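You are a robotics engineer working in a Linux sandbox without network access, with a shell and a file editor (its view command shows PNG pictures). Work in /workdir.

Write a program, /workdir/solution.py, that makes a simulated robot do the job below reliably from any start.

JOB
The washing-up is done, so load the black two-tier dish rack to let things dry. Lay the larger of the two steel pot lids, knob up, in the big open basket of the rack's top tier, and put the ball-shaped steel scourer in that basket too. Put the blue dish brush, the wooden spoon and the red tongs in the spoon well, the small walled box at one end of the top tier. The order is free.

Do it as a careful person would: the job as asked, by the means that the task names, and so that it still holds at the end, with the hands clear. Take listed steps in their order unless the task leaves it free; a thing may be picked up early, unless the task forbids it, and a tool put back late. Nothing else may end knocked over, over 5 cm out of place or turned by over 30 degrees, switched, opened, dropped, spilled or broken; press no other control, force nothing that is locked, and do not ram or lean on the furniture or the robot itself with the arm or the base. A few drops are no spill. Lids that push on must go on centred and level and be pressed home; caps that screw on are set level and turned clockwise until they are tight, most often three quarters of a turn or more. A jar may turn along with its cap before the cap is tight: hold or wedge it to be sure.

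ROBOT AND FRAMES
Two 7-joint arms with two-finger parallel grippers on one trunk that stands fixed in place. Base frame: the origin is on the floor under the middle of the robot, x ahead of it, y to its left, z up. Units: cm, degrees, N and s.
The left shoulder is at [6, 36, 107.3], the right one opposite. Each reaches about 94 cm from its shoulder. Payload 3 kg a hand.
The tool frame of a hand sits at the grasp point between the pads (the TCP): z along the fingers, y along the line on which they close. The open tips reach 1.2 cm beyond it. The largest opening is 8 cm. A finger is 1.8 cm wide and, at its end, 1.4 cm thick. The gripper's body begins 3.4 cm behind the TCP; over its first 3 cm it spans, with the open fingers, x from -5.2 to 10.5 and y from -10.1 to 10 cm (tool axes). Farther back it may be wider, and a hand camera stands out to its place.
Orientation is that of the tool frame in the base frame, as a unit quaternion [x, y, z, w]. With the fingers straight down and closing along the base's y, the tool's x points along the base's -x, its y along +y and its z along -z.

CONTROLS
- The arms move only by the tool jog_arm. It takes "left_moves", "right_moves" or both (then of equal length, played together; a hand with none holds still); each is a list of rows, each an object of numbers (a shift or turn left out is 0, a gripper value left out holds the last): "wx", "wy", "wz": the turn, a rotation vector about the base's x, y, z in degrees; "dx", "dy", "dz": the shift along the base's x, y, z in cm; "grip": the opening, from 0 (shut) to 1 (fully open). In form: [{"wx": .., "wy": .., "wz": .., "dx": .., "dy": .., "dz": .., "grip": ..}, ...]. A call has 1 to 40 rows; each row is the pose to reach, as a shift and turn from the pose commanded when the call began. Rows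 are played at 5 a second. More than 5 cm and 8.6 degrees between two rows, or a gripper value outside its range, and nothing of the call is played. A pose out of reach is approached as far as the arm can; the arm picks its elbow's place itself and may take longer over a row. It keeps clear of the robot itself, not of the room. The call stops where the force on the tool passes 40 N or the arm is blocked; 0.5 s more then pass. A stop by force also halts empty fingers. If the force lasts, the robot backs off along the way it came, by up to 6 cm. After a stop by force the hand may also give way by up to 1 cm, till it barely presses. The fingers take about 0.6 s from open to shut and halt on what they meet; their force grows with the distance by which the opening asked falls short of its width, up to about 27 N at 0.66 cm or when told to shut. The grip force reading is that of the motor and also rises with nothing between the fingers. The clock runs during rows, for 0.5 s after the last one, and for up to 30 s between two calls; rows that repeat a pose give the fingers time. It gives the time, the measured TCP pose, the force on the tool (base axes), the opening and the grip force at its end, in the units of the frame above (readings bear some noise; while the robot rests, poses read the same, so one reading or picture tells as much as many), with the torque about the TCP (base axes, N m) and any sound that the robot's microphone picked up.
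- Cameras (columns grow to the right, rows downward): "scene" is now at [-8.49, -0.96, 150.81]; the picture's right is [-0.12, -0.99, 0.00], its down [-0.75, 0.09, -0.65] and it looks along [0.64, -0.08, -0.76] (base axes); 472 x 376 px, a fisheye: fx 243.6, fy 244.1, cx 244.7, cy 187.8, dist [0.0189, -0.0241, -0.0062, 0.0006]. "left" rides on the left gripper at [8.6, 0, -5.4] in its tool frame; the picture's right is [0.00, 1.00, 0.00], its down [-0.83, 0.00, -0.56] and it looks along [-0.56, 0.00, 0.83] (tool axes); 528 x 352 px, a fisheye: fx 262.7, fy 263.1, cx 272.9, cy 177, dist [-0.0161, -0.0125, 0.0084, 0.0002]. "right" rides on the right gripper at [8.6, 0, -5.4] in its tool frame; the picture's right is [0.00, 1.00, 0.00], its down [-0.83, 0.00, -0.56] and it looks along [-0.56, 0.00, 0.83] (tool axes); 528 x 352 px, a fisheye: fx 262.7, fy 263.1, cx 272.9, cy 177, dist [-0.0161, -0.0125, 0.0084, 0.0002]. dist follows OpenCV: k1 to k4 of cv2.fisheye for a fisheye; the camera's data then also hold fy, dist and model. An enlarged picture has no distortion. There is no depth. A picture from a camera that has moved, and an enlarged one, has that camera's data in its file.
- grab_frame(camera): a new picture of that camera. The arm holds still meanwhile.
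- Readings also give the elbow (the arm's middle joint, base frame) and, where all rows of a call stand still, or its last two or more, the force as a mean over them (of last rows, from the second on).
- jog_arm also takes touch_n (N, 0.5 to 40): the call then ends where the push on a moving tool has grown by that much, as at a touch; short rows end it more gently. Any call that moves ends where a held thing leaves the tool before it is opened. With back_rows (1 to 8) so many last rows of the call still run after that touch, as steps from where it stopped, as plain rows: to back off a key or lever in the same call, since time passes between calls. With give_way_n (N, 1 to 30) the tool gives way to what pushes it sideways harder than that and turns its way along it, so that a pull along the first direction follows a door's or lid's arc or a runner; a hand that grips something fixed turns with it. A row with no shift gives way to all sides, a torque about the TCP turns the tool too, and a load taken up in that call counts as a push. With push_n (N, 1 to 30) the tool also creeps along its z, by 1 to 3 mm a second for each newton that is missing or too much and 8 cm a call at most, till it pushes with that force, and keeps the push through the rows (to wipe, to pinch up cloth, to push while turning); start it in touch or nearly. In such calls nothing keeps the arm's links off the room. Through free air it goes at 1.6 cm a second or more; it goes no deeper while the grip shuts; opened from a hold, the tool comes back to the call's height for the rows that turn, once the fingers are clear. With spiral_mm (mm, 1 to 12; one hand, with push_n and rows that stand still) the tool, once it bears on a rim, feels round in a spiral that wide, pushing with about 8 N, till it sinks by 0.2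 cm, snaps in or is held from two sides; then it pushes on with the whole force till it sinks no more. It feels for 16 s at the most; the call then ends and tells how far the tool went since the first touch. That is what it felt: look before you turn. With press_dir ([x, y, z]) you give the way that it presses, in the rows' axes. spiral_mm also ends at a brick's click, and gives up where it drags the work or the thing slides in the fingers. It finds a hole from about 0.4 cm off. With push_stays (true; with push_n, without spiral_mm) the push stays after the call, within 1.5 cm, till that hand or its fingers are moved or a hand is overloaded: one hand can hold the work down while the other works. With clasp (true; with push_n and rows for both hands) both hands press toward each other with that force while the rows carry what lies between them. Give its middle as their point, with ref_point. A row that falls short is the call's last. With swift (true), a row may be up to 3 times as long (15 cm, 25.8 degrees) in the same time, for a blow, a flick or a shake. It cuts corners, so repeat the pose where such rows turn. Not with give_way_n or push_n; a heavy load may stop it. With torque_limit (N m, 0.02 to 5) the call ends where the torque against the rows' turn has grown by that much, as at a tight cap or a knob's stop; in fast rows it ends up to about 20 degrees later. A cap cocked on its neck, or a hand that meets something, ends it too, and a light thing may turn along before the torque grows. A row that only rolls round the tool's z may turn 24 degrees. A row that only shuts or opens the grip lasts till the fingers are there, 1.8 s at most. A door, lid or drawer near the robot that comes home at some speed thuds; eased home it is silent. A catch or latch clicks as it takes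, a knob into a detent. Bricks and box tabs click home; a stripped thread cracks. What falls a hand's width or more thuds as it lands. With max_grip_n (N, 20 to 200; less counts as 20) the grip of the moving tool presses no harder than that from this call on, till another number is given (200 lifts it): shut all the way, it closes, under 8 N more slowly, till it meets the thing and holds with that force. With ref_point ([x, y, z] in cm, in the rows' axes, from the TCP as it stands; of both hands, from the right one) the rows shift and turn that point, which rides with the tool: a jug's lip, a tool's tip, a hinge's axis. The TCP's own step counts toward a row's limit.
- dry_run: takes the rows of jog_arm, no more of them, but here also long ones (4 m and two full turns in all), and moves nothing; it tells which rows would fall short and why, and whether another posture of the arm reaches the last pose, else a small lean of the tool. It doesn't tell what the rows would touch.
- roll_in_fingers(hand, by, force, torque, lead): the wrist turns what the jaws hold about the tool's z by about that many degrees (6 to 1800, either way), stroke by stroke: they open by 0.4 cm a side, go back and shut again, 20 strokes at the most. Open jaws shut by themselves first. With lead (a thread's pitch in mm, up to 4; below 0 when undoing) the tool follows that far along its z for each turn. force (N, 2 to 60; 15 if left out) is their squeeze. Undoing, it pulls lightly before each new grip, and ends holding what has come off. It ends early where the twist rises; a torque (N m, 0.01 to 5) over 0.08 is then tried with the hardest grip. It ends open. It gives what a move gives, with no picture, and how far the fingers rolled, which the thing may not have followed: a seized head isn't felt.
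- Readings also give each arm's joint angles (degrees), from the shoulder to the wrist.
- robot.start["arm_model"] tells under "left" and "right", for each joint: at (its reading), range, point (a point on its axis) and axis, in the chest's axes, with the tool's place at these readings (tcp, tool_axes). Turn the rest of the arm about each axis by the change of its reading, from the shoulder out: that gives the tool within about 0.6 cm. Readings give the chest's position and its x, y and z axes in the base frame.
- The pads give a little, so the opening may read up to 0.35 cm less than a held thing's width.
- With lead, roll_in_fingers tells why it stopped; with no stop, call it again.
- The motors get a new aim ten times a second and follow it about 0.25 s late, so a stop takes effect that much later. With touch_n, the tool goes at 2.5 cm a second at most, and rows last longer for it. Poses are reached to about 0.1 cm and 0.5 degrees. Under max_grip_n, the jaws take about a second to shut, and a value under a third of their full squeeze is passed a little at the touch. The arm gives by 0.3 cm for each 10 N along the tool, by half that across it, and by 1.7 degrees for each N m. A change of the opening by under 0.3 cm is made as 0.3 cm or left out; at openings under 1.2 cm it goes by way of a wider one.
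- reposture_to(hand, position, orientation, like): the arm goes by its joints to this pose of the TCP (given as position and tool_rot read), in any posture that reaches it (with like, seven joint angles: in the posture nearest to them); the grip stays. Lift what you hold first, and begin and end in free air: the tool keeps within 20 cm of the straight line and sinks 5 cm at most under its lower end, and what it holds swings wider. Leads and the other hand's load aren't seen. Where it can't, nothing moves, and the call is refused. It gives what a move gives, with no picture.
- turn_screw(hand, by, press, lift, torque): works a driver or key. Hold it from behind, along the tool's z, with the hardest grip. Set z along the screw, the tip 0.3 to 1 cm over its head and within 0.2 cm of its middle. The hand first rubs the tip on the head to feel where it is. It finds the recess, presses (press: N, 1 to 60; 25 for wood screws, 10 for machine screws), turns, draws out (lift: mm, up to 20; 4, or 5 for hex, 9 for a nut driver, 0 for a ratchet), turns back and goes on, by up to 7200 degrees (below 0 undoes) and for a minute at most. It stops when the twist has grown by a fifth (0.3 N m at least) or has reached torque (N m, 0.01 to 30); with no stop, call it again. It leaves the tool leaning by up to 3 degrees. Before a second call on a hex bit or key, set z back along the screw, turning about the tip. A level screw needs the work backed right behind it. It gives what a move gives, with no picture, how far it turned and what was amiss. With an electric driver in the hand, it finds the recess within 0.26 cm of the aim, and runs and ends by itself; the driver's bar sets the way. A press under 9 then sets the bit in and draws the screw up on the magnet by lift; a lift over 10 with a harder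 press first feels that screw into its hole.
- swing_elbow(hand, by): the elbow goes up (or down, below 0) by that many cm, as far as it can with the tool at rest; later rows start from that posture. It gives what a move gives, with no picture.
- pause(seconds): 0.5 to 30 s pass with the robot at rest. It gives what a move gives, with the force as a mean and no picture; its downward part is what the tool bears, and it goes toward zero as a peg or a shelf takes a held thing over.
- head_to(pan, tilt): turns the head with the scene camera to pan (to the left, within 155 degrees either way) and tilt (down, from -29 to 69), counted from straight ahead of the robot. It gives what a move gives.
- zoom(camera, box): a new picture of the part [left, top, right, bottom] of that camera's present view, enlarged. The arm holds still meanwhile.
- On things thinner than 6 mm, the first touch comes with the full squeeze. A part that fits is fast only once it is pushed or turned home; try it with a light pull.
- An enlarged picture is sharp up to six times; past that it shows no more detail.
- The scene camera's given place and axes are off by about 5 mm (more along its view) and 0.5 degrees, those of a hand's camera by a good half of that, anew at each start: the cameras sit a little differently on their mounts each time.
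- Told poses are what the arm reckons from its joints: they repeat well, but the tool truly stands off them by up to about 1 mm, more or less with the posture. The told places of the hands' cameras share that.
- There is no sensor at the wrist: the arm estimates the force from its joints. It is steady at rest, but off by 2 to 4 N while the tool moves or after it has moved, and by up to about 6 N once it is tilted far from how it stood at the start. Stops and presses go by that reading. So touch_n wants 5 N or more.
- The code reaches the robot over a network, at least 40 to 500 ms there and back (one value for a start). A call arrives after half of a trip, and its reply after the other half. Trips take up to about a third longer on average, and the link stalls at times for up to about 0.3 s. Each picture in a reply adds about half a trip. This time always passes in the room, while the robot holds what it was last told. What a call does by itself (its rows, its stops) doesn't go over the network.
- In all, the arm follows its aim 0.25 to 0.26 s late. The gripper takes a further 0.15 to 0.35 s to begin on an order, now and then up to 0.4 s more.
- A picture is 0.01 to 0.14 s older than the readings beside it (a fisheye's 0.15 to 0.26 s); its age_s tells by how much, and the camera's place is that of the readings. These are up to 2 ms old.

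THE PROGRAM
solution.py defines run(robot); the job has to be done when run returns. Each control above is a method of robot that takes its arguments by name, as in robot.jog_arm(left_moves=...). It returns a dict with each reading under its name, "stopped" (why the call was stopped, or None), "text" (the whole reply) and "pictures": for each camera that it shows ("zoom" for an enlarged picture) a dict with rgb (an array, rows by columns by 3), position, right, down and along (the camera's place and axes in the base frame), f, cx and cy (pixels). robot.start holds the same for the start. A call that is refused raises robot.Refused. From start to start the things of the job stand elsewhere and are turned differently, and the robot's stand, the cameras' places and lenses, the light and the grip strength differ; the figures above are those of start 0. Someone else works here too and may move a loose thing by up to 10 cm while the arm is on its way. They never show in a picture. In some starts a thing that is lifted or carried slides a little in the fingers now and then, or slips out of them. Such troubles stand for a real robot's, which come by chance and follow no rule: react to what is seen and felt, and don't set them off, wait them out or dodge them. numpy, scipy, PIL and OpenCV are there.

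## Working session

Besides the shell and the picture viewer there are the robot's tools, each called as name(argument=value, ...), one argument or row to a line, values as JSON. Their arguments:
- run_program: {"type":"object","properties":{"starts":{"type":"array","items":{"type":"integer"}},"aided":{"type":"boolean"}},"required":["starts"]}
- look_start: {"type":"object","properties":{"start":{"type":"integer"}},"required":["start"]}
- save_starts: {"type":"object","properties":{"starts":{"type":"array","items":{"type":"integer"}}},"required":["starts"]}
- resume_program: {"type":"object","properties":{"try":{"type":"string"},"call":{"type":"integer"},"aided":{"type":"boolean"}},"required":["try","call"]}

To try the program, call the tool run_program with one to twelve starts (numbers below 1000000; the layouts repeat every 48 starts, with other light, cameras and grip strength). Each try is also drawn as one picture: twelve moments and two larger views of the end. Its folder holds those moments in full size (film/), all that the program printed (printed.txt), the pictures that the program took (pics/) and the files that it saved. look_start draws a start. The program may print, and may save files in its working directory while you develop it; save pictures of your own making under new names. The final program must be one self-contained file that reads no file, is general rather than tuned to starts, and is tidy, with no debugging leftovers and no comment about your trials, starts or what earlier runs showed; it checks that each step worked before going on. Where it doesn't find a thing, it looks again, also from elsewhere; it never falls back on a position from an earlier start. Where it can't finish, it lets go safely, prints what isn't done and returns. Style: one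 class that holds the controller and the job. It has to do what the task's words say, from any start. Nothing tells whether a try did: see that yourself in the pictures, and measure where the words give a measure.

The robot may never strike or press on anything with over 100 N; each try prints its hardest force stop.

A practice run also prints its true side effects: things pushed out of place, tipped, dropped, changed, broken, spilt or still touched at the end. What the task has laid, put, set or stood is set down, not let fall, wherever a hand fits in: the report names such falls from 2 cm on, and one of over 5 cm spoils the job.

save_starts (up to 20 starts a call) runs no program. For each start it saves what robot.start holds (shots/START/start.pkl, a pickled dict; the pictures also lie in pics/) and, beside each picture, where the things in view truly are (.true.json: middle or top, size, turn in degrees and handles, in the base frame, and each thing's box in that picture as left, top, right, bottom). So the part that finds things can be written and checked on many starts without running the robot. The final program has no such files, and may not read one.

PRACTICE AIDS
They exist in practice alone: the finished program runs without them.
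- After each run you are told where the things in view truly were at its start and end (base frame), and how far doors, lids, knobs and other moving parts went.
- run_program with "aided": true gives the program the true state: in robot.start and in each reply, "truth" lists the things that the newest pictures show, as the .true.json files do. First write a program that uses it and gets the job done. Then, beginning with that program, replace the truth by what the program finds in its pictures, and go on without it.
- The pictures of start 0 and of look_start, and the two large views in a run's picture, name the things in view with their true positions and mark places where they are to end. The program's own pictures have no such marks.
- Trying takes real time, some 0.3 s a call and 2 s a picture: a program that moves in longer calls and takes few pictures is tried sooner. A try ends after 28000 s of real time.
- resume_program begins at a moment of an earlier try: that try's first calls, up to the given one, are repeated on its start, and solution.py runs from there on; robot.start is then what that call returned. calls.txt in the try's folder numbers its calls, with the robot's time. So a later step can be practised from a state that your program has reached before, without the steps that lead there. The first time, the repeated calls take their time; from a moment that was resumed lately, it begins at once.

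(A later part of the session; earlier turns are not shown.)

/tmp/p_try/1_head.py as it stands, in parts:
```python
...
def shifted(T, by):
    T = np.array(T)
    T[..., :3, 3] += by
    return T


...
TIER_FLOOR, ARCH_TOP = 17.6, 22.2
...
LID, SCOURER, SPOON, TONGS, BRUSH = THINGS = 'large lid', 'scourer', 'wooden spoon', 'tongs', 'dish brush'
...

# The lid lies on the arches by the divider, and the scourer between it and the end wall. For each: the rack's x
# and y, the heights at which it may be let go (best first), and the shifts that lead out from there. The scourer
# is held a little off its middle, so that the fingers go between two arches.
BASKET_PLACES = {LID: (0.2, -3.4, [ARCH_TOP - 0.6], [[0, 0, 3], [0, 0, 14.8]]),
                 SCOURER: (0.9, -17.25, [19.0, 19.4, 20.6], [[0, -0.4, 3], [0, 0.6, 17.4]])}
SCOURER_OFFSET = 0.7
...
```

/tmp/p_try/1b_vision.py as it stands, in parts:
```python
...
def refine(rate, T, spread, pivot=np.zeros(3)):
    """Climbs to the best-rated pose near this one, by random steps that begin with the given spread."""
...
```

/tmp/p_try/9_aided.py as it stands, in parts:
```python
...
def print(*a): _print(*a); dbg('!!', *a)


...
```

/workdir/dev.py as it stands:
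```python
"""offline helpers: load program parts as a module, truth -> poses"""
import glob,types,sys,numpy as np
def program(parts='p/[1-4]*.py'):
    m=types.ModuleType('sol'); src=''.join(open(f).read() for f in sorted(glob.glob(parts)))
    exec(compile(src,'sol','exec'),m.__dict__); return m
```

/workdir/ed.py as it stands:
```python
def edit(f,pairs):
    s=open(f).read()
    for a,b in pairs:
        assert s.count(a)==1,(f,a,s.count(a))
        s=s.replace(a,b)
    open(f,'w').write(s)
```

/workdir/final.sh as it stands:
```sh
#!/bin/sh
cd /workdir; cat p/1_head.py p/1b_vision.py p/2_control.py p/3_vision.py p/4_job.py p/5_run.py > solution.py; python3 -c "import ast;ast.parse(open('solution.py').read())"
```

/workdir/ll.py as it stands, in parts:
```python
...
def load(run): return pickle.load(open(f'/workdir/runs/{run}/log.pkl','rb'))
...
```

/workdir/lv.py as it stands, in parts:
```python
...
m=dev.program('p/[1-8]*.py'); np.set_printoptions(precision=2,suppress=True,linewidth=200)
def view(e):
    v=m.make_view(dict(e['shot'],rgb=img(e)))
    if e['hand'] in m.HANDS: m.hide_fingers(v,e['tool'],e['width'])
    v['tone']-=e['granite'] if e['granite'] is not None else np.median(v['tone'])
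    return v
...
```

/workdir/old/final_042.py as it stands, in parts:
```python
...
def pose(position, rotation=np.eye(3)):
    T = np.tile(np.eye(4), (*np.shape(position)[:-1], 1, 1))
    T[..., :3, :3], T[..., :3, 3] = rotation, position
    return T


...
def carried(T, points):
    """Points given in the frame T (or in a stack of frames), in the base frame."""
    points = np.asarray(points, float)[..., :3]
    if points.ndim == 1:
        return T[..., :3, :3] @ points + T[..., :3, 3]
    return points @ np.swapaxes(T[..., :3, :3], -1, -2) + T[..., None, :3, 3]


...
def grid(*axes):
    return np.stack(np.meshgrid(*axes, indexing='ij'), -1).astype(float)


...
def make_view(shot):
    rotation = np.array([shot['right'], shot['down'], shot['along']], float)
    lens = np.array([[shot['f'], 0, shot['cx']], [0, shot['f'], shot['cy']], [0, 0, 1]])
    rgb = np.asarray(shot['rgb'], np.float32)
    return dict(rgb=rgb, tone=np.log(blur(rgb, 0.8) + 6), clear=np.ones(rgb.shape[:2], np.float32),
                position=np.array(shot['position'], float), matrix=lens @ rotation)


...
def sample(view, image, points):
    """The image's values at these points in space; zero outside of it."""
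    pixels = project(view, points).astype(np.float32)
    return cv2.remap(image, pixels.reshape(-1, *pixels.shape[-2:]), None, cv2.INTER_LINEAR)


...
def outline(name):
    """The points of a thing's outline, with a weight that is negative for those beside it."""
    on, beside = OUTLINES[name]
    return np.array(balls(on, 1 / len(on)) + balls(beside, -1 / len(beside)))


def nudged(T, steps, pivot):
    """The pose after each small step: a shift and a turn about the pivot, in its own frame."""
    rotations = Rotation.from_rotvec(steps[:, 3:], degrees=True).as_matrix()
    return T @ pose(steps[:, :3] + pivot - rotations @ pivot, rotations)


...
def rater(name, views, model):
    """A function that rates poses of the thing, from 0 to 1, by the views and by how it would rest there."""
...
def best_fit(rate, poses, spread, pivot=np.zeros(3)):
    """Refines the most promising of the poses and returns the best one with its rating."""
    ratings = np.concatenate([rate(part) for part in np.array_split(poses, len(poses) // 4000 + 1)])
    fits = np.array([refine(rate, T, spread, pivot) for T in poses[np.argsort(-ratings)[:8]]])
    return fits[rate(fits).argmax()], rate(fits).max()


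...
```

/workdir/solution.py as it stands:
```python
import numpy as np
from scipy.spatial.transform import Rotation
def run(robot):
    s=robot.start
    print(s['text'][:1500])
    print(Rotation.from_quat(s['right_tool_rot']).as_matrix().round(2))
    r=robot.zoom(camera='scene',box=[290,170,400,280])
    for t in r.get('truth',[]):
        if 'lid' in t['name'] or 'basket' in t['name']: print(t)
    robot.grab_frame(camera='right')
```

```bash
cd /workdir; cp old/final_042.py solution.py; cat > v35.py <<'E'
import sys,glob,json,numpy as np,cv2,importlib.util
sp=importlib.util.spec_from_file_location('m','old/final_042.py'); m=importlib.util.module_from_spec(sp); sp.loader.exec_module(m)
def shots(d):
    for f in sorted(glob.glob(d+'/pics/*_zoom.json')):
        j=json.load(open(f)); j['rgb']=cv2.imread(f[:-4]+'png')[...,::-1]; j['file']=f; yield j
if __name__=='__main__':
    d=sys.argv[1]; S=list(shots(d)); print({k:v for k,v in S[0].items() if k!='rgb'})
    V=[s for s in S if 139<s['position'][2]<146]
    rack=m.pose([63.65,-29.85,86])
    for i in range(0,min(len(V),24),4):
        views=[m.make_view(s) for s in V[i:i+4]]
        if i==0:
            v=views[0]; strip=m.carried(rack,m.grid(range(-10,16),-np.arange(36,60),0).reshape(-1,3))
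            t=m.sample(v,np.dstack([v['tone'],v['clear']]),strip)[0]; tone=np.median(t[t[:,3]>.99,:3],axis=0)
        for v in views: v['tone']-=tone
        steps=m.grid(np.arange(-1.8,2,.6),np.arange(-1.8,2,.6),0,0,0,range(-3,4,3)).reshape(-1,6)
        r,q=m.best_fit(m.rater(m.RACK,views,m.outline(m.RACK)),m.nudged(rack,steps,np.zeros(3)),[.4,.4,0,0,0,1])
        print([s['file'][-13:-10] for s in V[i:i+4]],(r[:2,3]-rack[:2,3]).round(2),np.degrees(r[1,0]).round(1),round(q,2))
E
python3 v35.py runs/043_start1068; grep -h " rack \[" runs/041*/debug.txt | cut -c1-80
```

```text
{'position': [42.2, -25.59, 150.9], 'right': [0.003, 1.0, -0.0029], 'down': [0.9099, -0.0016, 0.415], 'along': [0.415, -0.0039, -0.9099], 'f': 259.9, 'cx': 258.9, 'cy': 268.5, 'age_s': 0.175, 'file': 'runs/043_start1068/pics/003_zoom.json'}
['007', '009', '012', '014'] [-0.26  0.84] 0.1 0.41
['046', '048', '051', '053'] [-0.25  0.85] 0.1 0.42
['087', '089', '092', '094'] [0.02 0.84] 0.7 0.41
['140', '142', '144', '146'] [-0.28  0.89] 0.1 0.41
['191', '193', '195', '197'] [-0.3   0.84] 0.0 0.4
['228', '230', '232', '235'] [-0.28  0.85] 0.1 0.38
#12 t=16 rack [ 68.6 -24.7   0.1] true [ 68.7 -24.9] -180.0
#11 t=15 rack [ 63.6 -24.6   0. ] true [ 63.7 -24.9] -180.0
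#11 t=17 rack [ 69.2 -19.6   0.4] true [ 68.7 -19.9] -180.0
#12 t=16 rack [ 64.  -24.5   0.4] true [ 63.7 -24.9] -180.0
#12 t=16 rack [ 63.8 -24.4  -0. ] true [ 63.7 -24.9] -180.0
#12 t=16 rack [ 63.7 -25.1   0.2] true [ 63.6 -24.9] 180.0
#11 t=15 rack [ 63.8 -29.7   0. ] true [ 63.6 -29.9] 180.0
#12 t=17 rack [ 63.7 -24.9   0.1] true [ 63.6 -24.9] 180.0
#12 t=13 rack [ 64.  -24.9  -0.4] true [ 63.7 -24.9] -180.0
#12 t=17 rack [ 68.6 -25.1   0.2] true [ 68.6 -24.9] 180.0
#12 t=16 rack [ 68.6 -24.6   0.2] true [ 68.7 -24.9] -180.0
#12 t=13 rack [ 63.7 -24.7   0.1] true [ 63.7 -24.9] -180.0
```

View /workdir/runs/044_start1068/film.png

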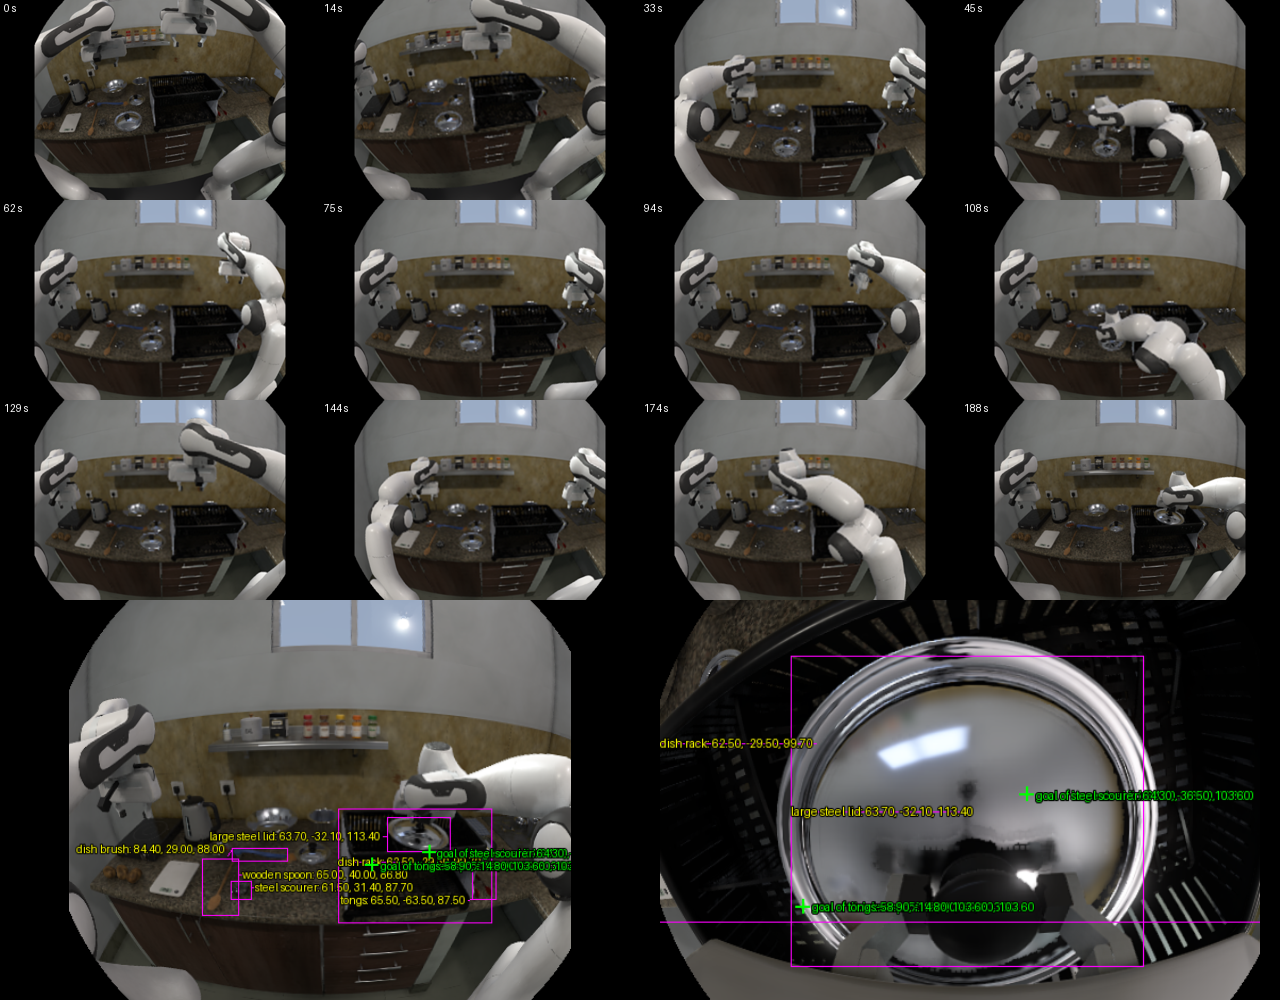

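```bash
cd /workdir; cat lv.py | head -40; cat p/8_truth.py; ls -d runs/*/log.pkl | cut -d/ -f2 | cut -d_ -f1 | uniq -c
```

```text
"""rebuild views from logs"""
from ll import *
import dev
m=dev.program('p/[1-8]*.py'); np.set_printoptions(precision=2,suppress=True,linewidth=200)
def view(e):
    v=m.make_view(dict(e['shot'],rgb=img(e)))
    if e['hand'] in m.HANDS: m.hide_fingers(v,e['tool'],e['width'])
    v['tone']-=e['granite'] if e['granite'] is not None else np.median(v['tone'])
    return v
def surveys(L):
    tags=[]
    for e in L:
        if e['tag'].startswith('survey') and e['tag'] not in tags: tags.append(e['tag'])
    return [(t,[e for e in L if e['tag']==t]) for t in tags]
def spots(zone,name,rack):
    _,_,(low,high),heights=m.ZONES[zone]
    heights=np.array(heights)+(0 if name in m.ROUND else 1)
    s=m.grid(heights,np.arange(low[0],high[0],0.8),np.arange(low[1],high[1],0.8))[...,[1,2,0]]
    return m.carried(rack,s.reshape(-1,*s.shape[2:]))
def overlay(v,name,P,like=True):
    im=v['rgb'].copy() if not like else np.repeat(m.likeness(v,name)[...,:1]*255,3,2).copy()
    if P is not None:
        o=m.outline(name)
        for p,w in zip(m.project(v,m.carried(P,o)),o[:,3]): cv2.circle(im,tuple(int(x) for x in p),2,(0,255,0) if w>0 else (255,0,0),-1)
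    return im


TRUE_NAMES = {LID: 'large steel lid', SCOURER: 'steel scourer', TONGS: 'tongs', SPOON: 'wooden spoon', BRUSH: 'dish brush'}
HANDLE = {SPOON: [20.85, 0, 0], BRUSH: [19, 0, 0], TONGS: [11.4, 0, 0], LID: [0, 0, 5], SCOURER: [0, 0, 1.75]}


def true_pose(name, t, roll=0):
    p = np.array((t.get('handles') or [t['centre']])[0]); d = turn(UP, t['yaw'])[:, 0] * (1 if name == TONGS else -1)
    return laid_flat(name, pointing(p, d) @ rolled(roll) @ pose(-np.array(HANDLE[name])))


def true_rack(w):
    c = w.get('centre') or w.get('top')
    R = turn(UP, w['yaw'] + 180)
    return pose(np.array([c[0], c[1], COUNTER]) - R @ [-4.7, 15.05, 0], R)
      1 007
      1 008
      1 009
      1 011
      4 012
      2 014
      6 016
      6 017
      1 018
      1 019
     12 020
     12 021
     12 025
      1 037
      1 040
     12 041
```

```bash
cd /workdir; cat > v36.py <<'E'
from lv import *
import sys,glob
from multiprocessing import Pool
def prep(v,name,place):
    look=m.WIRES if name==m.SCOURER else name
    model=m.outline(look)
    model=model[m.sample(v,cv2.erode(v['clear'],np.ones((25,25)),borderValue=0),m.carried(place,model))[0]>0.99]
    iv=model[model[:,3]>0,3].sum()
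    if iv<0.15: return None
    model[:,3]/=iv
    return m.rater(look,[v],model),m.pose(m.carried(place,model[:,:3].mean(0)))
def both(v,name,place):
    p=prep(v,name,place)
    if not p: return None
    rate,centre=p; inv=np.linalg.inv(centre)
    rm=lambda mv: rate(mv@inv@place)-0.02*((mv-centre)[:,:3]**2).sum((1,2))
    mv=m.refine(rm,centre,[.5,.5,0,0,0,0 if name in m.ROUND else 1])
    near=rm(mv[None])[0]; d=(mv-centre)[:2,3]
    g=m.grid(np.arange(-8,8.1,.4),np.arange(-8,8.1,.4),0).reshape(-1,3); g=g[np.linalg.norm(g-np.r_[d,0],axis=1)>1.6]
    r=rate(m.shifted(np.tile(place,(len(g),1,1)),g))
    return near,d,r.max(),g[r.argmax(),:2],rate((mv@inv@place)[None])[0]
def work(run):
    out=[]; rng=np.random.default_rng(1)
    for e in load(run):
        if not e['tag'].startswith('hover') or e['hand']=='scene': continue
        name=e['tag'][6:]; place=e['extra']; v=view(e); t=e['truth'].get(m.TRUE_NAMES[name])
        err=(np.array((t.get('handles') or [t['centre']])[0])-m.carried(place,m.HANDLE[name]))[:2]
        out.append((run,e['n'],name,0,err,both(v,name,place)))
        if np.linalg.norm(err)<1.2:
            for k in range(3):
                a=rng.uniform(0,6.28); s=rng.uniform(2,7)*np.array([np.cos(a),np.sin(a),0])
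                out.append((run,e['n'],name,1,err-s[:2],both(v,name,m.shifted(place,s))))
    return out
if __name__=='__main__':
    runs=[p.split('/')[1] for p in sorted(glob.glob('runs/02[015]*/log.pkl')+glob.glob('runs/041*/log.pkl'))]
    with Pool(4) as P: R=sum(P.map(work,runs),[])
    import pickle; pickle.dump(R,open('/tmp/v36.pkl','wb'))
E
cat ll.py | head; nproc; time python3 v36.py
python3 - <<'E'
import pickle,numpy as np
np.set_printoptions(precision=1,suppress=True)
R=pickle.load(open('/tmp/v36.pkl','rb'))
for name in sorted({r[2] for r in R}):
    good=[r for r in R if r[2]==name and r[5] and np.linalg.norm(r[4])<1.3]
    bad=[r for r in R if r[2]==name and r[5] and np.linalg.norm(r[4])>=2]
    old=lambda r: r[5][0]<0.35 or np.linalg.norm(r[5][1])>1.6
    missed=[r for r in bad if not old(r) and np.linalg.norm(r[4]-r[5][1])>1]
    print(name,len(good),'false old',sum(map(old,good)),'bad',len(bad),'missed',len(missed),'none',sum(r[2]==name and not r[5] for r in R))
    print('  good far-near',np.round(100*np.sort([r[5][2]-r[5][4] for r in good])[-8:]),'near',np.round(100*np.sort([r[5][0] for r in good])[:8]))
    print('  missed far-near',np.round(100*np.percentile([r[5][2]-r[5][4] for r in missed],[0,10,25,50,75,100])) if missed else '')
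E
```

```text
import pickle,sys,cv2,numpy as np
def load(run): return pickle.load(open(f'/workdir/runs/{run}/log.pkl','rb'))
def img(e): return cv2.imdecode(e['png'],cv2.IMREAD_COLOR)
def sheet(ims,cols,out,gamma=0.7,scale=1):
    ims=[(255*(np.clip(i,0,255)/255.)**gamma).astype(np.uint8) for i in ims]
    if scale!=1: ims=[cv2.resize(i,None,fx=scale,fy=scale,interpolation=cv2.INTER_AREA if scale<1 else cv2.INTER_CUBIC) for i in ims]
    h=max(i.shape[0] for i in ims); w=max(i.shape[1] for i in ims)
    S=np.zeros((h*((len(ims)-1)//cols+1),w*cols,3),np.uint8)
    for k,i in enumerate(ims): S[k//cols*h:k//cols*h+i.shape[0],k%cols*w:k%cols*w+i.shape[1]]=i if i.ndim==3 else i[...,None]
    cv2.imwrite(out,S[...,::-1])
2
dish brush 55 false old 0 bad 162 missed 4 none 4
  good far-near [-12. -11. -11. -11. -10.  -9.  -8.   3.] near [83. 85. 87. 89. 89. 91. 92. 92.]
  missed far-near [-14.  -7.   4.  14.  20.  27.]
large lid 59 false old 0 bad 172 missed 1 none 0
  good far-near [-54. -54. -53. -52. -51. -51. -48. -46.] near [66. 68. 75. 77. 77. 78. 78. 79.]
  missed far-near [-68. -68. -68. -68. -68. -68.]
scourer 96 false old 0 bad 282 missed 0 none 0
  good far-near [-38. -37. -37. -36. -32. -30. -29. -29.] near [58. 60. 61. 63. 63. 63. 64. 65.]
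  missed far-near 
tongs 58 false old 0 bad 172 missed 14 none 1
  good far-near [-45. -43. -41. -40. -29. -28. -21. -18.] near [55. 77. 82. 86. 87. 87. 88. 90.]
  missed far-near [25. 31. 33. 35. 37. 45.]
wooden spoon 55 false old 0 bad 164 missed 27 none 0
  good far-near [-8. -8. -8. -8. -7. -7. -4. -3.] near [88. 88. 90. 90. 91. 92. 93. 93.]
  missed far-near [ 5.  8. 19. 27. 41. 55.]
real	0m30.053s
user	0m47.437s
sys	0m4.744s
```

```bash
cd /workdir; cp -r p old/p_043; python3 - <<'E'
from ed import edit
edit('p/1_head.py',[("""# The lid lies on the arches by the divider, and the scourer between it and the end wall. For each: the rack's x
# and y, the heights at which it may be let go (best first), and the shifts that lead out from there. The scourer
# is held a little off its middle, so that the fingers go between two arches.
BASKET_PLACES = {LID: (0.2, -3.4, [ARCH_TOP - 0.6], [[0, 0, 3], [0, 0, 14.8]]),""",
"""# The lid lies on the arches by the divider, and the scourer between it and the end wall. For each: the rack's x
# and y, the heights at which it may be let go (best first), and the shifts that lead out from there. The lid
# comes in at a slant, so that its edge clears the divider's top. The scourer is held a little off its middle,
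# so that the fingers go between two arches.
BASKET_PLACES = {LID: (0.2, -2.8, [ARCH_TOP - 0.6], [[0, -1.5, 3], [0, -1.5, 14.8]]),""")])
E
./final.sh; diff old/final_042.py solution.py; cat t8.py | head -40; grep -h "touch" runs/04[1]*/debug.txt runs/025*/debug.txt | grep "w4.0\|w3.9\|w4.1" | grep " 11[2-6]\.[0-9]*\]" | awk '{print $6}' | sort -n | tr '\n' ' '
```

```text
281,283c281,284
< # and y, the heights at which it may be let go (best first), and the shifts that lead out from there. The scourer
< # is held a little off its middle, so that the fingers go between two arches.
< BASKET_PLACES = {LID: (0.2, -3.4, [ARCH_TOP - 0.6], [[0, 0, 3], [0, 0, 14.8]]),
---
> # and y, the heights at which it may be let go (best first), and the shifts that lead out from there. The lid
> # comes in at a slant, so that its edge clears the divider's top. The scourer is held a little off its middle,
> # so that the fingers go between two arches.
> BASKET_PLACES = {LID: (0.2, -2.8, [ARCH_TOP - 0.6], [[0, -1.5, 3], [0, -1.5, 14.8]]),
from lib0 import *
import dev,time,sys,os
m=dev.program(os.environ.get('P','p')+'/[1238]*.py'); np.set_printoptions(precision=1,suppress=True,linewidth=200)
class R: start={}
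names=[n for n in m.THINGS if sys.argv[1] in n or sys.argv[1]=='all']
for s in map(int,sys.argv[2:]):
    T=truth(s); j=m.DishRackJob(R); j.rack=m.true_rack(T['dish rack spoon well'])
    off=j.rack[:3,3]-[63.65,-24.85,86]
    j.relief={'left':np.array([np.array(p)+c for c,r,z in [((105,31,0),11.8,94),((85,52.5,0),5,90),((88,10,0),2,91),((84.6,-72.4,0),8.4,90.5)] for p in m.ring(r+.7,60,z)])+off}
    for n in names:
        if m.TRUE_NAMES[n] not in T: continue
        P=m.true_pose(n,T[m.TRUE_NAMES[n]],int(os.environ.get('ROLL',0))); t=time.time()
        j.stowed={k:j.rack@(m.pose([1,-3.6,22.2]) if k==m.LID else m.pose([1,-17.5,17.6]) if k==m.SCOURER else m.shifted(m.leaning_in_well(k,0,0),[0,-0.8,0])) for k in m.THINGS[:m.THINGS.index(n)]}
        h='%d %s %-12s'%(s,off[:2].round(),n)
        p=j.plan_step(n,P)
        if not p: print(h,'NONE',(P[:3,3]-off)[:2],P[:2,0]); continue
        h+=' %s m%.1f cost %.1f %.1fs'%(p['hand'],j.margin,p['cost'],time.time()-t)
        if 'push' in p: print(h,'PUSH',p['push'][2][:2,3]-off[:2],p['push'][3][:2,3]-off[:2],p['push'][2][:3,2],j.arm_room(p['hand'],p['joints'],m.hand_spheres(0)).min().round(1)); continue
        room=[j.arm_room(p['hand'],p[k],m.hand_spheres(3)).min().round(1) for k in('pick_joints','put_joints')]
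        G=p['put'][0]@np.linalg.inv(p['hold'])
        print(h,'DIRECT' if p['into_rack'] else 'RELAY%d'%p['stage'],'room',*room,'hold',p['hold'][:3,3],'z',p['pick'][0][:3,2],p['put'][0][:3,2],'' if p['into_rack'] else (G[:2,3]-off[:2],G[:2,0]))
113.21] 113.25] 113.26] 113.28] 113.29] 113.3] 113.3] 113.3] 113.32] 113.33] 113.34] 113.35] 113.35] 113.36] 113.37] 113.42] 113.42] 113.44] 113.44] 113.45] 113.47] 113.51] 113.65] 113.99] 
```

run_program(
  starts=[1068,1072,1073,1074,1075,1076,1077,1078,1079,1080,1081,1082],
)

```text
start 1068: the program ran to its end; ended at 567 s after 264 calls; force stops 0; side effects: none; picture: runs/045_start1068/film.png
truly, at the start (base frame, cm): large steel lid middle [62.3, 11.7, 88.9], turned -73.0 degrees; dish rack top basket top [64.3, -36.5, 103.6], turned 180.0 degrees; steel scourer middle [61.5, 31.4, 87.7], turned 154.0 degrees; dish brush middle [84.4, 29.0, 88.0], turned 91.0 degrees; dish rack spoon well top [58.9, -14.8, 103.6], turned 180.0 degrees; wooden spoon middle [65.0, 40.0, 86.8], turned 180.0 degrees; tongs middle [65.5, -63.5, 87.5], turned 180.0 degrees
truly, at the end (base frame, cm): large steel lid middle [64.0, -32.5, 111.1], turned -101.0 degrees; dish rack top basket top [64.5, -36.6, 103.6], turned -180.0 degrees; steel scourer middle [64.7, -46.0, 105.3], turned 61.0 degrees; dish brush middle [57.3, -12.2, 112.9], turned -79.0 degrees; dish rack spoon well top [59.0, -14.9, 103.6], turned -180.0 degrees; wooden spoon middle [55.6, -9.7, 112.9], turned -94.0 degrees; tongs middle [60.3, -10.2, 112.8], turned 96.0 degrees; dish rack middle [62.6, -29.5, 99.7], turned -180.0 degrees
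truly, parts that move: kettle lid turns from 0 (shut) to 82 (open) degrees: -0 at the start, -0 to -0 on the way, -0 at the end; kitchen scale tare button slides from 0 (shut) to 2 (open) mm: -0 at the start, -0 to -0 on the way, -0 at the end; kettle switch turns from 0 (shut) to 14 (open) degrees: 0 at the start, 0 to 0 on the way, 0 at the end; top drawer slides from 0 (shut) to 515 (open) mm: -0 at the start, -0 to -0 on the way, -0 at the end; right low cupboard door turns from 0 (shut) to 108 (open) degrees: 0 at the start, 0 to 0 on the way, 0 at the end
large lid: it is no longer where it was seen
The rack is loaded.

start 1072: the program ran to its end; ended at 582 s after 334 calls; force stops 0; side effects: none; picture: runs/045_start1072/film.png
truly, at the start (base frame, cm): large steel lid middle [58.9, 11.6, 88.9], turned 86.0 degrees; dish rack top basket top [64.4, -36.5, 103.6], turned -180.0 degrees; steel scourer middle [71.8, 32.8, 87.7], turned 73.0 degrees; dish brush middle [81.0, 26.0, 88.0], turned -88.0 degrees; dish rack spoon well top [59.0, -14.8, 103.6], turned -180.0 degrees; wooden spoon middle [62.8, 43.8, 86.8], turned 4.0 degrees; tongs middle [66.8, -62.3, 87.5], turned -178.0 degrees
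truly, at the end (base frame, cm): large steel lid middle [64.5, -32.7, 111.1], turned 41.0 degrees; dish rack top basket top [64.4, -36.4, 103.6], turned -180.0 degrees; steel scourer middle [64.6, -46.3, 105.3], turned -14.0 degrees; dish brush middle [57.0, -11.6, 112.2], turned -82.0 degrees; dish rack spoon well top [58.9, -14.7, 103.6], turned -180.0 degrees; wooden spoon middle [55.3, -9.4, 113.0], turned -93.0 degrees; tongs middle [60.4, -9.8, 113.0], turned 94.0 degrees; dish rack middle [62.5, -29.4, 99.7], turned -180.0 degrees
truly, parts that move: kettle lid turns from 0 (shut) to 82 (open) degrees: -0 at the start, -0 to -0 on the way, -0 at the end; kitchen scale tare button slides from 0 (shut) to 2 (open) mm: -0 at the start, -0 to -0 on the way, -0 at the end; kettle switch turns from 0 (shut) to 14 (open) degrees: 0 at the start, 0 to 0 on the way, 0 at the end; top drawer slides from 0 (shut) to 515 (open) mm: -0 at the start, -0 to -0 on the way, -0 at the end; right low cupboard door turns from 0 (shut) to 108 (open) degrees: 0 at the start, 0 to 0 on the way, 0 at the end
wooden spoon: the left arm was stopped on its way: stopped (left hand): the held thing left the tool; the commanded pose is now the measured one
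wooden spoon: it has left the fingers
dish brush: it has left the fingers
The rack is loaded.

start 1073: the program ran to its end; ended at 436 s after 241 calls; force stops 0; side effects: none; picture: runs/045_start1073/film.png
truly, at the start (base frame, cm): large steel lid middle [58.5, 15.6, 88.9], turned 93.0 degrees; dish rack top basket top [64.3, -31.5, 103.6], turned 180.0 degrees; steel scourer middle [67.0, 34.1, 87.7], turned -106.0 degrees; dish brush middle [84.7, 32.6, 88.0], turned 85.0 degrees; dish rack spoon well top [58.9, -9.8, 103.6], turned 180.0 degrees; wooden spoon middle [65.0, 45.0, 86.8], turned 180.0 degrees; tongs middle [65.5, -58.5, 87.5], turned 180.0 degrees
truly, at the end (base frame, cm): large steel lid middle [64.7, -28.4, 111.1], turned 51.0 degrees; dish rack top basket top [64.6, -31.6, 103.6], turned -180.0 degrees; steel scourer middle [64.9, -42.9, 105.8], turned 166.0 degrees; dish brush middle [57.1, -7.3, 113.1], turned -79.0 degrees; wooden spoon middle [55.9, -4.5, 113.1], turned -93.0 degrees; tongs middle [60.5, -4.6, 113.2], turned 94.0 degrees
truly, parts that move: kettle lid turns from 0 (shut) to 82 (open) degrees: -0 at the start, -0 to -0 on the way, -0 at the end; kitchen scale tare button slides from 0 (shut) to 2 (open) mm: -0 at the start, -0 to -0 on the way, -0 at the end; kettle switch turns from 0 (shut) to 14 (open) degrees: 0 at the start, 0 to 0 on the way, 0 at the end; top drawer slides from 0 (shut) to 515 (open) mm: -0 at the start, -0 to -0 on the way, -0 at the end; right low cupboard door turns from 0 (shut) to 108 (open) degrees: 0 at the start, 0 to 0 on the way, 0 at the end
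The rack is loaded.

start 1074: the program ran to its end; ended at 455 s after 248 calls; force stops 0; side effects: none; picture: runs/045_start1074/film.png
truly, at the start (base frame, cm): large steel lid middle [64.0, 9.1, 88.9], turned -169.0 degrees; dish rack top basket top [64.4, -36.5, 103.6], turned -180.0 degrees; steel scourer middle [67.7, 31.9, 87.7], turned -172.0 degrees; dish brush middle [81.0, 26.0, 88.0], turned -88.0 degrees; dish rack spoon well top [59.0, -14.8, 103.6], turned -180.0 degrees; wooden spoon middle [65.0, 40.0, 86.8], turned 180.0 degrees; tongs middle [61.1, -67.3, 87.5], turned -59.0 degrees; dish rack middle [62.5, -29.4, 99.7], turned -180.0 degrees
truly, at the end (base frame, cm): large steel lid middle [64.4, -32.9, 111.1], turned 162.0 degrees; dish rack top basket top [64.3, -36.5, 103.6], turned -180.0 degrees; steel scourer middle [64.4, -46.7, 105.3], turned 95.0 degrees; dish brush middle [56.8, -11.7, 112.2], turned -78.0 degrees; dish rack spoon well top [58.9, -14.8, 103.6], turned -180.0 degrees; wooden spoon middle [54.3, -9.5, 112.9], turned -86.0 degrees; tongs middle [60.5, -9.7, 113.0], turned 93.0 degrees; dish rack middle [62.5, -29.4, 99.7], turned -180.0 degrees
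truly, parts that move: kettle lid turns from 0 (shut) to 82 (open) degrees: -0 at the start, -0 to -0 on the way, -0 at the end; kitchen scale tare button slides from 0 (shut) to 2 (open) mm: -0 at the start, -0 to -0 on the way, -0 at the end; kettle switch turns from 0 (shut) to 14 (open) degrees: 0 at the start, 0 to 0 on the way, 0 at the end; top drawer slides from 0 (shut) to 515 (open) mm: -0 at the start, -0 to -0 on the way, -0 at the end; right low cupboard door turns from 0 (shut) to 108 (open) degrees: 0 at the start, 0 to 0 on the way, 0 at the end
scourer: the fingers did not take it (opening 0.0 cm)
The rack is loaded.

start 1075: the program ran to its end; ended at 564 s after 324 calls; force stops 0; side effects: none; picture: runs/045_start1075/film.png
truly, at the start (base frame, cm): large steel lid middle [59.3, 16.6, 88.9], turned 79.0 degrees; dish rack top basket top [64.3, -31.5, 103.6], turned 180.0 degrees; steel scourer middle [58.7, 35.9, 87.7], turned 30.0 degrees; dish brush middle [81.0, 31.0, 88.0], turned -88.0 degrees; dish rack spoon well top [58.9, -9.8, 103.6], turned 180.0 degrees; wooden spoon middle [65.0, 45.0, 86.8], turned 180.0 degrees; tongs middle [64.1, -55.9, 87.5], turned 173.0 degrees
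truly, at the end (base frame, cm): large steel lid middle [64.2, -28.4, 111.1], turned 34.0 degrees; dish rack top basket top [64.3, -31.5, 103.6], turned 180.0 degrees; steel scourer middle [64.3, -42.2, 105.7], turned -46.0 degrees; dish brush middle [57.1, -6.0, 111.8], turned -80.0 degrees; dish rack spoon well top [58.9, -9.8, 103.6], turned 180.0 degrees; wooden spoon middle [54.8, -4.4, 113.1], turned -91.0 degrees; tongs middle [59.5, -5.1, 112.8], turned 96.0 degrees
truly, parts that move: kettle lid turns from 0 (shut) to 82 (open) degrees: -0 at the start, -0 to -0 on the way, -0 at the end; kettle switch turns from 0 (shut) to 14 (open) degrees: 0 at the start, 0 to 0 on the way, 0 at the end; kitchen scale tare button slides from 0 (shut) to 2 (open) mm: -0 at the start, -0 to -0 on the way, -0 at the end; top drawer slides from 0 (shut) to 515 (open) mm: -0 at the start, -0 to -0 on the way, -0 at the end; right low cupboard door turns from 0 (shut) to 108 (open) degrees: 0 at the start, 0 to 0 on the way, 0 at the end
dish brush: it has left the fingers
dish brush: it has left the fingers
The rack is loaded.

start 1076: the program ran to its end; ended at 609 s after 274 calls; force stops 0; side effects: none; picture: runs/045_start1076/film.png
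truly, at the start (base frame, cm): large steel lid middle [61.8, 13.2, 88.9], turned -168.0 degrees; dish rack top basket top [64.3, -31.5, 103.6], turned 180.0 degrees; steel scourer middle [62.7, 36.4, 87.7], turned 168.0 degrees; dish brush middle [81.0, 31.0, 88.0], turned -88.0 degrees; dish rack spoon well top [58.9, -9.8, 103.6], turned 180.0 degrees; wooden spoon middle [61.2, 46.5, 86.8], turned 2.0 degrees; tongs middle [68.9, -59.1, 87.5], turned -178.0 degrees; dish rack middle [62.5, -24.5, 99.7], turned 180.0 degrees
truly, at the end (base frame, cm): large steel lid middle [64.4, -28.0, 111.1], turned 158.0 degrees; dish rack top basket top [64.3, -31.5, 103.6], turned 180.0 degrees; steel scourer middle [64.4, -41.9, 105.4], turned 120.0 degrees; dish brush middle [57.0, -6.7, 112.2], turned -80.0 degrees; dish rack spoon well top [58.9, -9.8, 103.6], turned 180.0 degrees; wooden spoon middle [55.0, -4.5, 113.0], turned -90.0 degrees; tongs middle [60.6, -5.1, 112.8], turned 94.0 degrees
truly, parts that move: kettle lid turns from 0 (shut) to 82 (open) degrees: -0 at the start, -0 to -0 on the way, -0 at the end; kitchen scale tare button slides from 0 (shut) to 2 (open) mm: -0 at the start, -0 to -0 on the way, -0 at the end; kettle switch turns from 0 (shut) to 14 (open) degrees: 0 at the start, 0 to 0 on the way, 0 at the end; top drawer slides from 0 (shut) to 515 (open) mm: -0 at the start, -0 to -0 on the way, -0 at the end; right low cupboard door turns from 0 (shut) to 108 (open) degrees: 0 at the start, 0 to 0 on the way, 0 at the end
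large lid: it is no longer where it was seen
wooden spoon: it has left the fingers
The rack is loaded.

start 1077: the program ran to its end; ended at 457 s after 252 calls; force stops 0; side effects: none; picture: runs/045_start1077/film.png
truly, at the start (base frame, cm): large steel lid middle [60.5, 18.7, 88.9], turned -153.0 degrees; dish rack top basket top [64.3, -31.5, 103.6], turned 180.0 degrees; steel scourer middle [58.4, 52.7, 87.7], turned -1.0 degrees; dish brush middle [81.0, 31.0, 88.0], turned -88.0 degrees; dish rack spoon well top [58.9, -9.8, 103.6], turned 180.0 degrees; wooden spoon middle [61.4, 41.8, 86.8], turned 167.0 degrees; tongs middle [59.1, -61.6, 87.5], turned -146.0 degrees
truly, at the end (base frame, cm): large steel lid middle [64.0, -29.0, 111.1], turned 166.0 degrees; dish rack top basket top [64.1, -31.7, 103.6], turned 180.0 degrees; steel scourer middle [64.2, -42.9, 105.7], turned -74.0 degrees; dish brush middle [57.2, -7.5, 113.2], turned -84.0 degrees; dish rack spoon well top [58.8, -10.0, 103.5], turned 180.0 degrees; wooden spoon middle [55.5, -4.5, 113.1], turned -95.0 degrees; tongs middle [60.0, -5.3, 112.8], turned 94.0 degrees
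truly, parts that move: kitchen scale tare button slides from 0 (shut) to 2 (open) mm: -0 at the start, -0 to -0 on the way, -0 at the end; kettle lid turns from 0 (shut) to 82 (open) degrees: -0 at the start, -0 to -0 on the way, -0 at the end; kettle switch turns from 0 (shut) to 14 (open) degrees: 0 at the start, 0 to 0 on the way, 0 at the end; induction plate heat dial turns from 210 (shut) to 0 (open) degrees: 210 at the start, 210 to 210 on the way, 210 at the end; top drawer slides from 0 (shut) to 515 (open) mm: -0 at the start, -0 to -0 on the way, -0 at the end; right low cupboard door turns from 0 (shut) to 108 (open) degrees: 0 at the start, 0 to 0 on the way, 0 at the end
dish brush: the left hand met something on its way
The rack is loaded.

start 1078: the program ran to its end; ended at 536 s after 256 calls; force stops 0; side effects: none; picture: runs/045_start1078/film.png
truly, at the start (base frame, cm): large steel lid middle [62.5, 17.1, 88.9], turned 7.0 degrees; dish rack top basket top [64.4, -31.5, 103.6], turned -180.0 degrees; steel scourer middle [62.3, 35.8, 87.7], turned -35.0 degrees; dish brush middle [81.0, 31.0, 88.0], turned -88.0 degrees; dish rack spoon well top [59.0, -9.8, 103.6], turned -180.0 degrees; wooden spoon middle [65.0, 45.0, 86.8], turned 180.0 degrees; tongs middle [67.7, -57.0, 87.5], turned 9.0 degrees; dish rack middle [62.5, -24.4, 99.7], turned -180.0 degrees
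truly, at the end (base frame, cm): large steel lid middle [63.9, -27.7, 111.2], turned -24.0 degrees; dish rack top basket top [64.3, -31.5, 103.6], turned -180.0 degrees; steel scourer middle [64.4, -41.6, 105.3], turned -114.0 degrees; dish brush middle [57.7, -7.4, 113.3], turned -84.0 degrees; dish rack spoon well top [58.9, -9.8, 103.6], turned -180.0 degrees; wooden spoon middle [55.1, -4.6, 112.9], turned -95.0 degrees; tongs middle [59.8, -4.9, 112.9], turned 93.0 degrees
truly, parts that move: kettle lid turns from 0 (shut) to 82 (open) degrees: -0 at the start, -0 to -0 on the way, -0 at the end; kitchen scale tare button slides from 0 (shut) to 2 (open) mm: -0 at the start, -0 to -0 on the way, -0 at the end; kettle switch turns from 0 (shut) to 14 (open) degrees: 0 at the start, 0 to 0 on the way, 0 at the end; top drawer slides from 0 (shut) to 515 (open) mm: -0 at the start, -0 to -0 on the way, -0 at the end; right low cupboard door turns from 0 (shut) to 108 (open) degrees: 0 at the start, 0 to 0 on the way, 0 at the end
dish brush: it is no longer where it was seen
The rack is loaded.

start 1079: the program ran to its end; ended at 448 s after 249 calls; force stops 0; side effects: none; picture: runs/045_start1079/film.png
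truly, at the start (base frame, cm): large steel lid middle [59.1, 16.8, 88.9], turned -178.0 degrees; dish rack top basket top [64.3, -31.5, 103.6], turned 180.0 degrees; steel scourer middle [58.3, 36.2, 87.7], turned -148.0 degrees; dish brush middle [81.0, 31.0, 88.0], turned -88.0 degrees; dish rack spoon well top [58.9, -9.8, 103.6], turned 180.0 degrees; wooden spoon middle [65.0, 45.0, 86.8], turned 180.0 degrees; tongs middle [63.0, -53.4, 87.5], turned -177.0 degrees
truly, at the end (base frame, cm): large steel lid middle [63.6, -27.7, 111.2], turned 138.0 degrees; dish rack top basket top [64.3, -31.5, 103.6], turned 180.0 degrees; steel scourer middle [64.6, -41.3, 105.3], turned 135.0 degrees; dish brush middle [57.8, -7.5, 113.4], turned -85.0 degrees; dish rack spoon well top [58.9, -9.8, 103.6], turned 180.0 degrees; wooden spoon middle [55.1, -4.6, 112.9], turned -94.0 degrees; tongs middle [60.1, -5.1, 112.8], turned 97.0 degrees
truly, parts that move: kettle lid turns from 0 (shut) to 82 (open) degrees: -0 at the start, -0 to -0 on the way, -0 at the end; kettle switch turns from 0 (shut) to 14 (open) degrees: 0 at the start, 0 to 0 on the way, 0 at the end; kitchen scale tare button slides from 0 (shut) to 2 (open) mm: -0 at the start, -0 to -0 on the way, -0 at the end; top drawer slides from 0 (shut) to 515 (open) mm: -0 at the start, -0 to -0 on the way, -0 at the end; right low cupboard door turns from 0 (shut) to 108 (open) degrees: 0 at the start, 0 to 0 on the way, 0 at the end
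large lid: it has left the fingers
The rack is loaded.

start 1080: the program ran to its end; ended at 540 s after 273 calls; force stops 0; side effects: none; picture: runs/045_start1080/film.png
truly, at the start (base frame, cm): large steel lid middle [64.1, 8.5, 88.9], turned -177.0 degrees; dish rack top basket top [64.3, -36.5, 103.6], turned 180.0 degrees; steel scourer middle [66.9, 29.6, 87.7], turned -30.0 degrees; dish brush middle [81.0, 26.0, 88.0], turned -88.0 degrees; dish rack spoon well top [58.9, -14.8, 103.6], turned 180.0 degrees; wooden spoon middle [65.0, 40.0, 86.8], turned 180.0 degrees; tongs middle [68.6, -58.0, 87.5], turned -175.0 degrees; dish rack middle [62.5, -29.5, 99.7], turned 180.0 degrees
truly, at the end (base frame, cm): large steel lid middle [64.4, -33.0, 111.1], turned 153.0 degrees; dish rack top basket top [64.3, -36.5, 103.6], turned 180.0 degrees; steel scourer middle [64.4, -46.6, 105.3], turned -110.0 degrees; dish brush middle [57.4, -11.6, 112.3], turned -80.0 degrees; dish rack spoon well top [58.9, -14.8, 103.6], turned 180.0 degrees; wooden spoon middle [54.7, -9.6, 112.9], turned -88.0 degrees; tongs middle [63.7, -9.9, 113.0], turned 96.0 degrees; dish rack middle [62.5, -29.5, 99.7], turned 180.0 degrees
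truly, parts that move: kettle lid turns from 0 (shut) to 82 (open) degrees: -0 at the start, -0 to -0 on the way, -0 at the end; kitchen scale tare button slides from 0 (shut) to 2 (open) mm: -0 at the start, -0 to -0 on the way, -0 at the end; kettle switch turns from 0 (shut) to 14 (open) degrees: 0 at the start, 0 to 0 on the way, 0 at the end; top drawer slides from 0 (shut) to 515 (open) mm: -0 at the start, -0 to -0 on the way, -0 at the end; right low cupboard door turns from 0 (shut) to 108 (open) degrees: 0 at the start, 0 to 0 on the way, 0 at the end
The rack is loaded.

start 1081: the program ran to its end; ended at 544 s after 243 calls; force stops 0; side effects: none; picture: runs/045_start1081/film.png
truly, at the start (base frame, cm): large steel lid middle [58.1, 15.0, 88.9], turned 93.0 degrees; dish rack top basket top [64.4, -31.5, 103.6], turned -180.0 degrees; steel scourer middle [63.1, 36.2, 87.7], turned 74.0 degrees; dish brush middle [81.0, 31.0, 88.0], turned -88.0 degrees; dish rack spoon well top [59.0, -9.8, 103.6], turned -180.0 degrees; wooden spoon middle [65.0, 45.0, 86.8], turned 180.0 degrees; tongs middle [66.1, -57.2, 87.5], turned -170.0 degrees; dish rack middle [62.5, -24.4, 99.7], turned -180.0 degrees
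truly, at the end (base frame, cm): large steel lid middle [63.8, -28.3, 111.2], turned 48.0 degrees; dish rack top basket top [64.3, -31.5, 103.6], turned -180.0 degrees; steel scourer middle [64.3, -42.4, 105.7], turned -16.0 degrees; dish brush middle [57.1, -7.0, 113.0], turned -83.0 degrees; dish rack spoon well top [58.9, -9.8, 103.6], turned -180.0 degrees; wooden spoon middle [55.9, -4.2, 113.2], turned -92.0 degrees; tongs middle [60.3, -5.0, 112.9], turned 93.0 degrees
truly, parts that move: kettle lid turns from 0 (shut) to 82 (open) degrees: -0 at the start, -0 to -0 on the way, -0 at the end; kitchen scale tare button slides from 0 (shut) to 2 (open) mm: -0 at the start, -0 to -0 on the way, -0 at the end; kettle switch turns from 0 (shut) to 14 (open) degrees: 0 at the start, 0 to 0 on the way, 0 at the end; top drawer slides from 0 (shut) to 515 (open) mm: -0 at the start, -0 to -0 on the way, -0 at the end; right low cupboard door turns from 0 (shut) to 108 (open) degrees: 0 at the start, 0 to 0 on the way, 0 at the end
scourer: it is no longer where it was seen
The rack is loaded.

start 1082: the program ran to its end; ended at 486 s after 228 calls; force stops 0; side effects: none; picture: runs/045_start1082/film.png
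truly, at the start (base frame, cm): large steel lid middle [60.1, 12.6, 88.9], turned -180.0 degrees; dish rack top basket top [64.4, -31.5, 103.6], turned -180.0 degrees; steel scourer middle [65.2, 33.9, 87.7], turned 104.0 degrees; dish brush middle [81.0, 31.0, 88.0], turned -88.0 degrees; dish rack spoon well top [59.0, -9.8, 103.6], turned -180.0 degrees; wooden spoon middle [65.0, 45.0, 86.8], turned 180.0 degrees; tongs middle [69.4, -55.8, 87.5], turned 0.0 degrees; dish rack middle [62.5, -24.4, 99.7], turned -180.0 degrees
truly, at the end (base frame, cm): large steel lid middle [63.5, -27.7, 111.2], turned 151.0 degrees; dish rack top basket top [64.3, -31.5, 103.6], turned -180.0 degrees; steel scourer middle [64.5, -41.6, 105.3], turned 29.0 degrees; dish brush middle [54.0, -7.3, 111.6], turned -58.0 degrees; dish rack spoon well top [58.9, -9.8, 103.6], turned -180.0 degrees; wooden spoon middle [55.6, -4.4, 113.0], turned -96.0 degrees; tongs middle [60.3, -4.9, 112.9], turned 94.0 degrees
truly, parts that move: kettle lid turns from 0 (shut) to 82 (open) degrees: -0 at the start, -0 to -0 on the way, -0 at the end; kitchen scale tare button slides from 0 (shut) to 2 (open) mm: -0 at the start, -0 to -0 on the way, -0 at the end; kettle switch turns from 0 (shut) to 14 (open) degrees: 0 at the start, 0 to 0 on the way, 0 at the end; top drawer slides from 0 (shut) to 515 (open) mm: -0 at the start, -0 to -0 on the way, -0 at the end; right low cupboard door turns from 0 (shut) to 108 (open) degrees: 0 at the start, 0 to 0 on the way, 0 at the end
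The rack is loaded.
```

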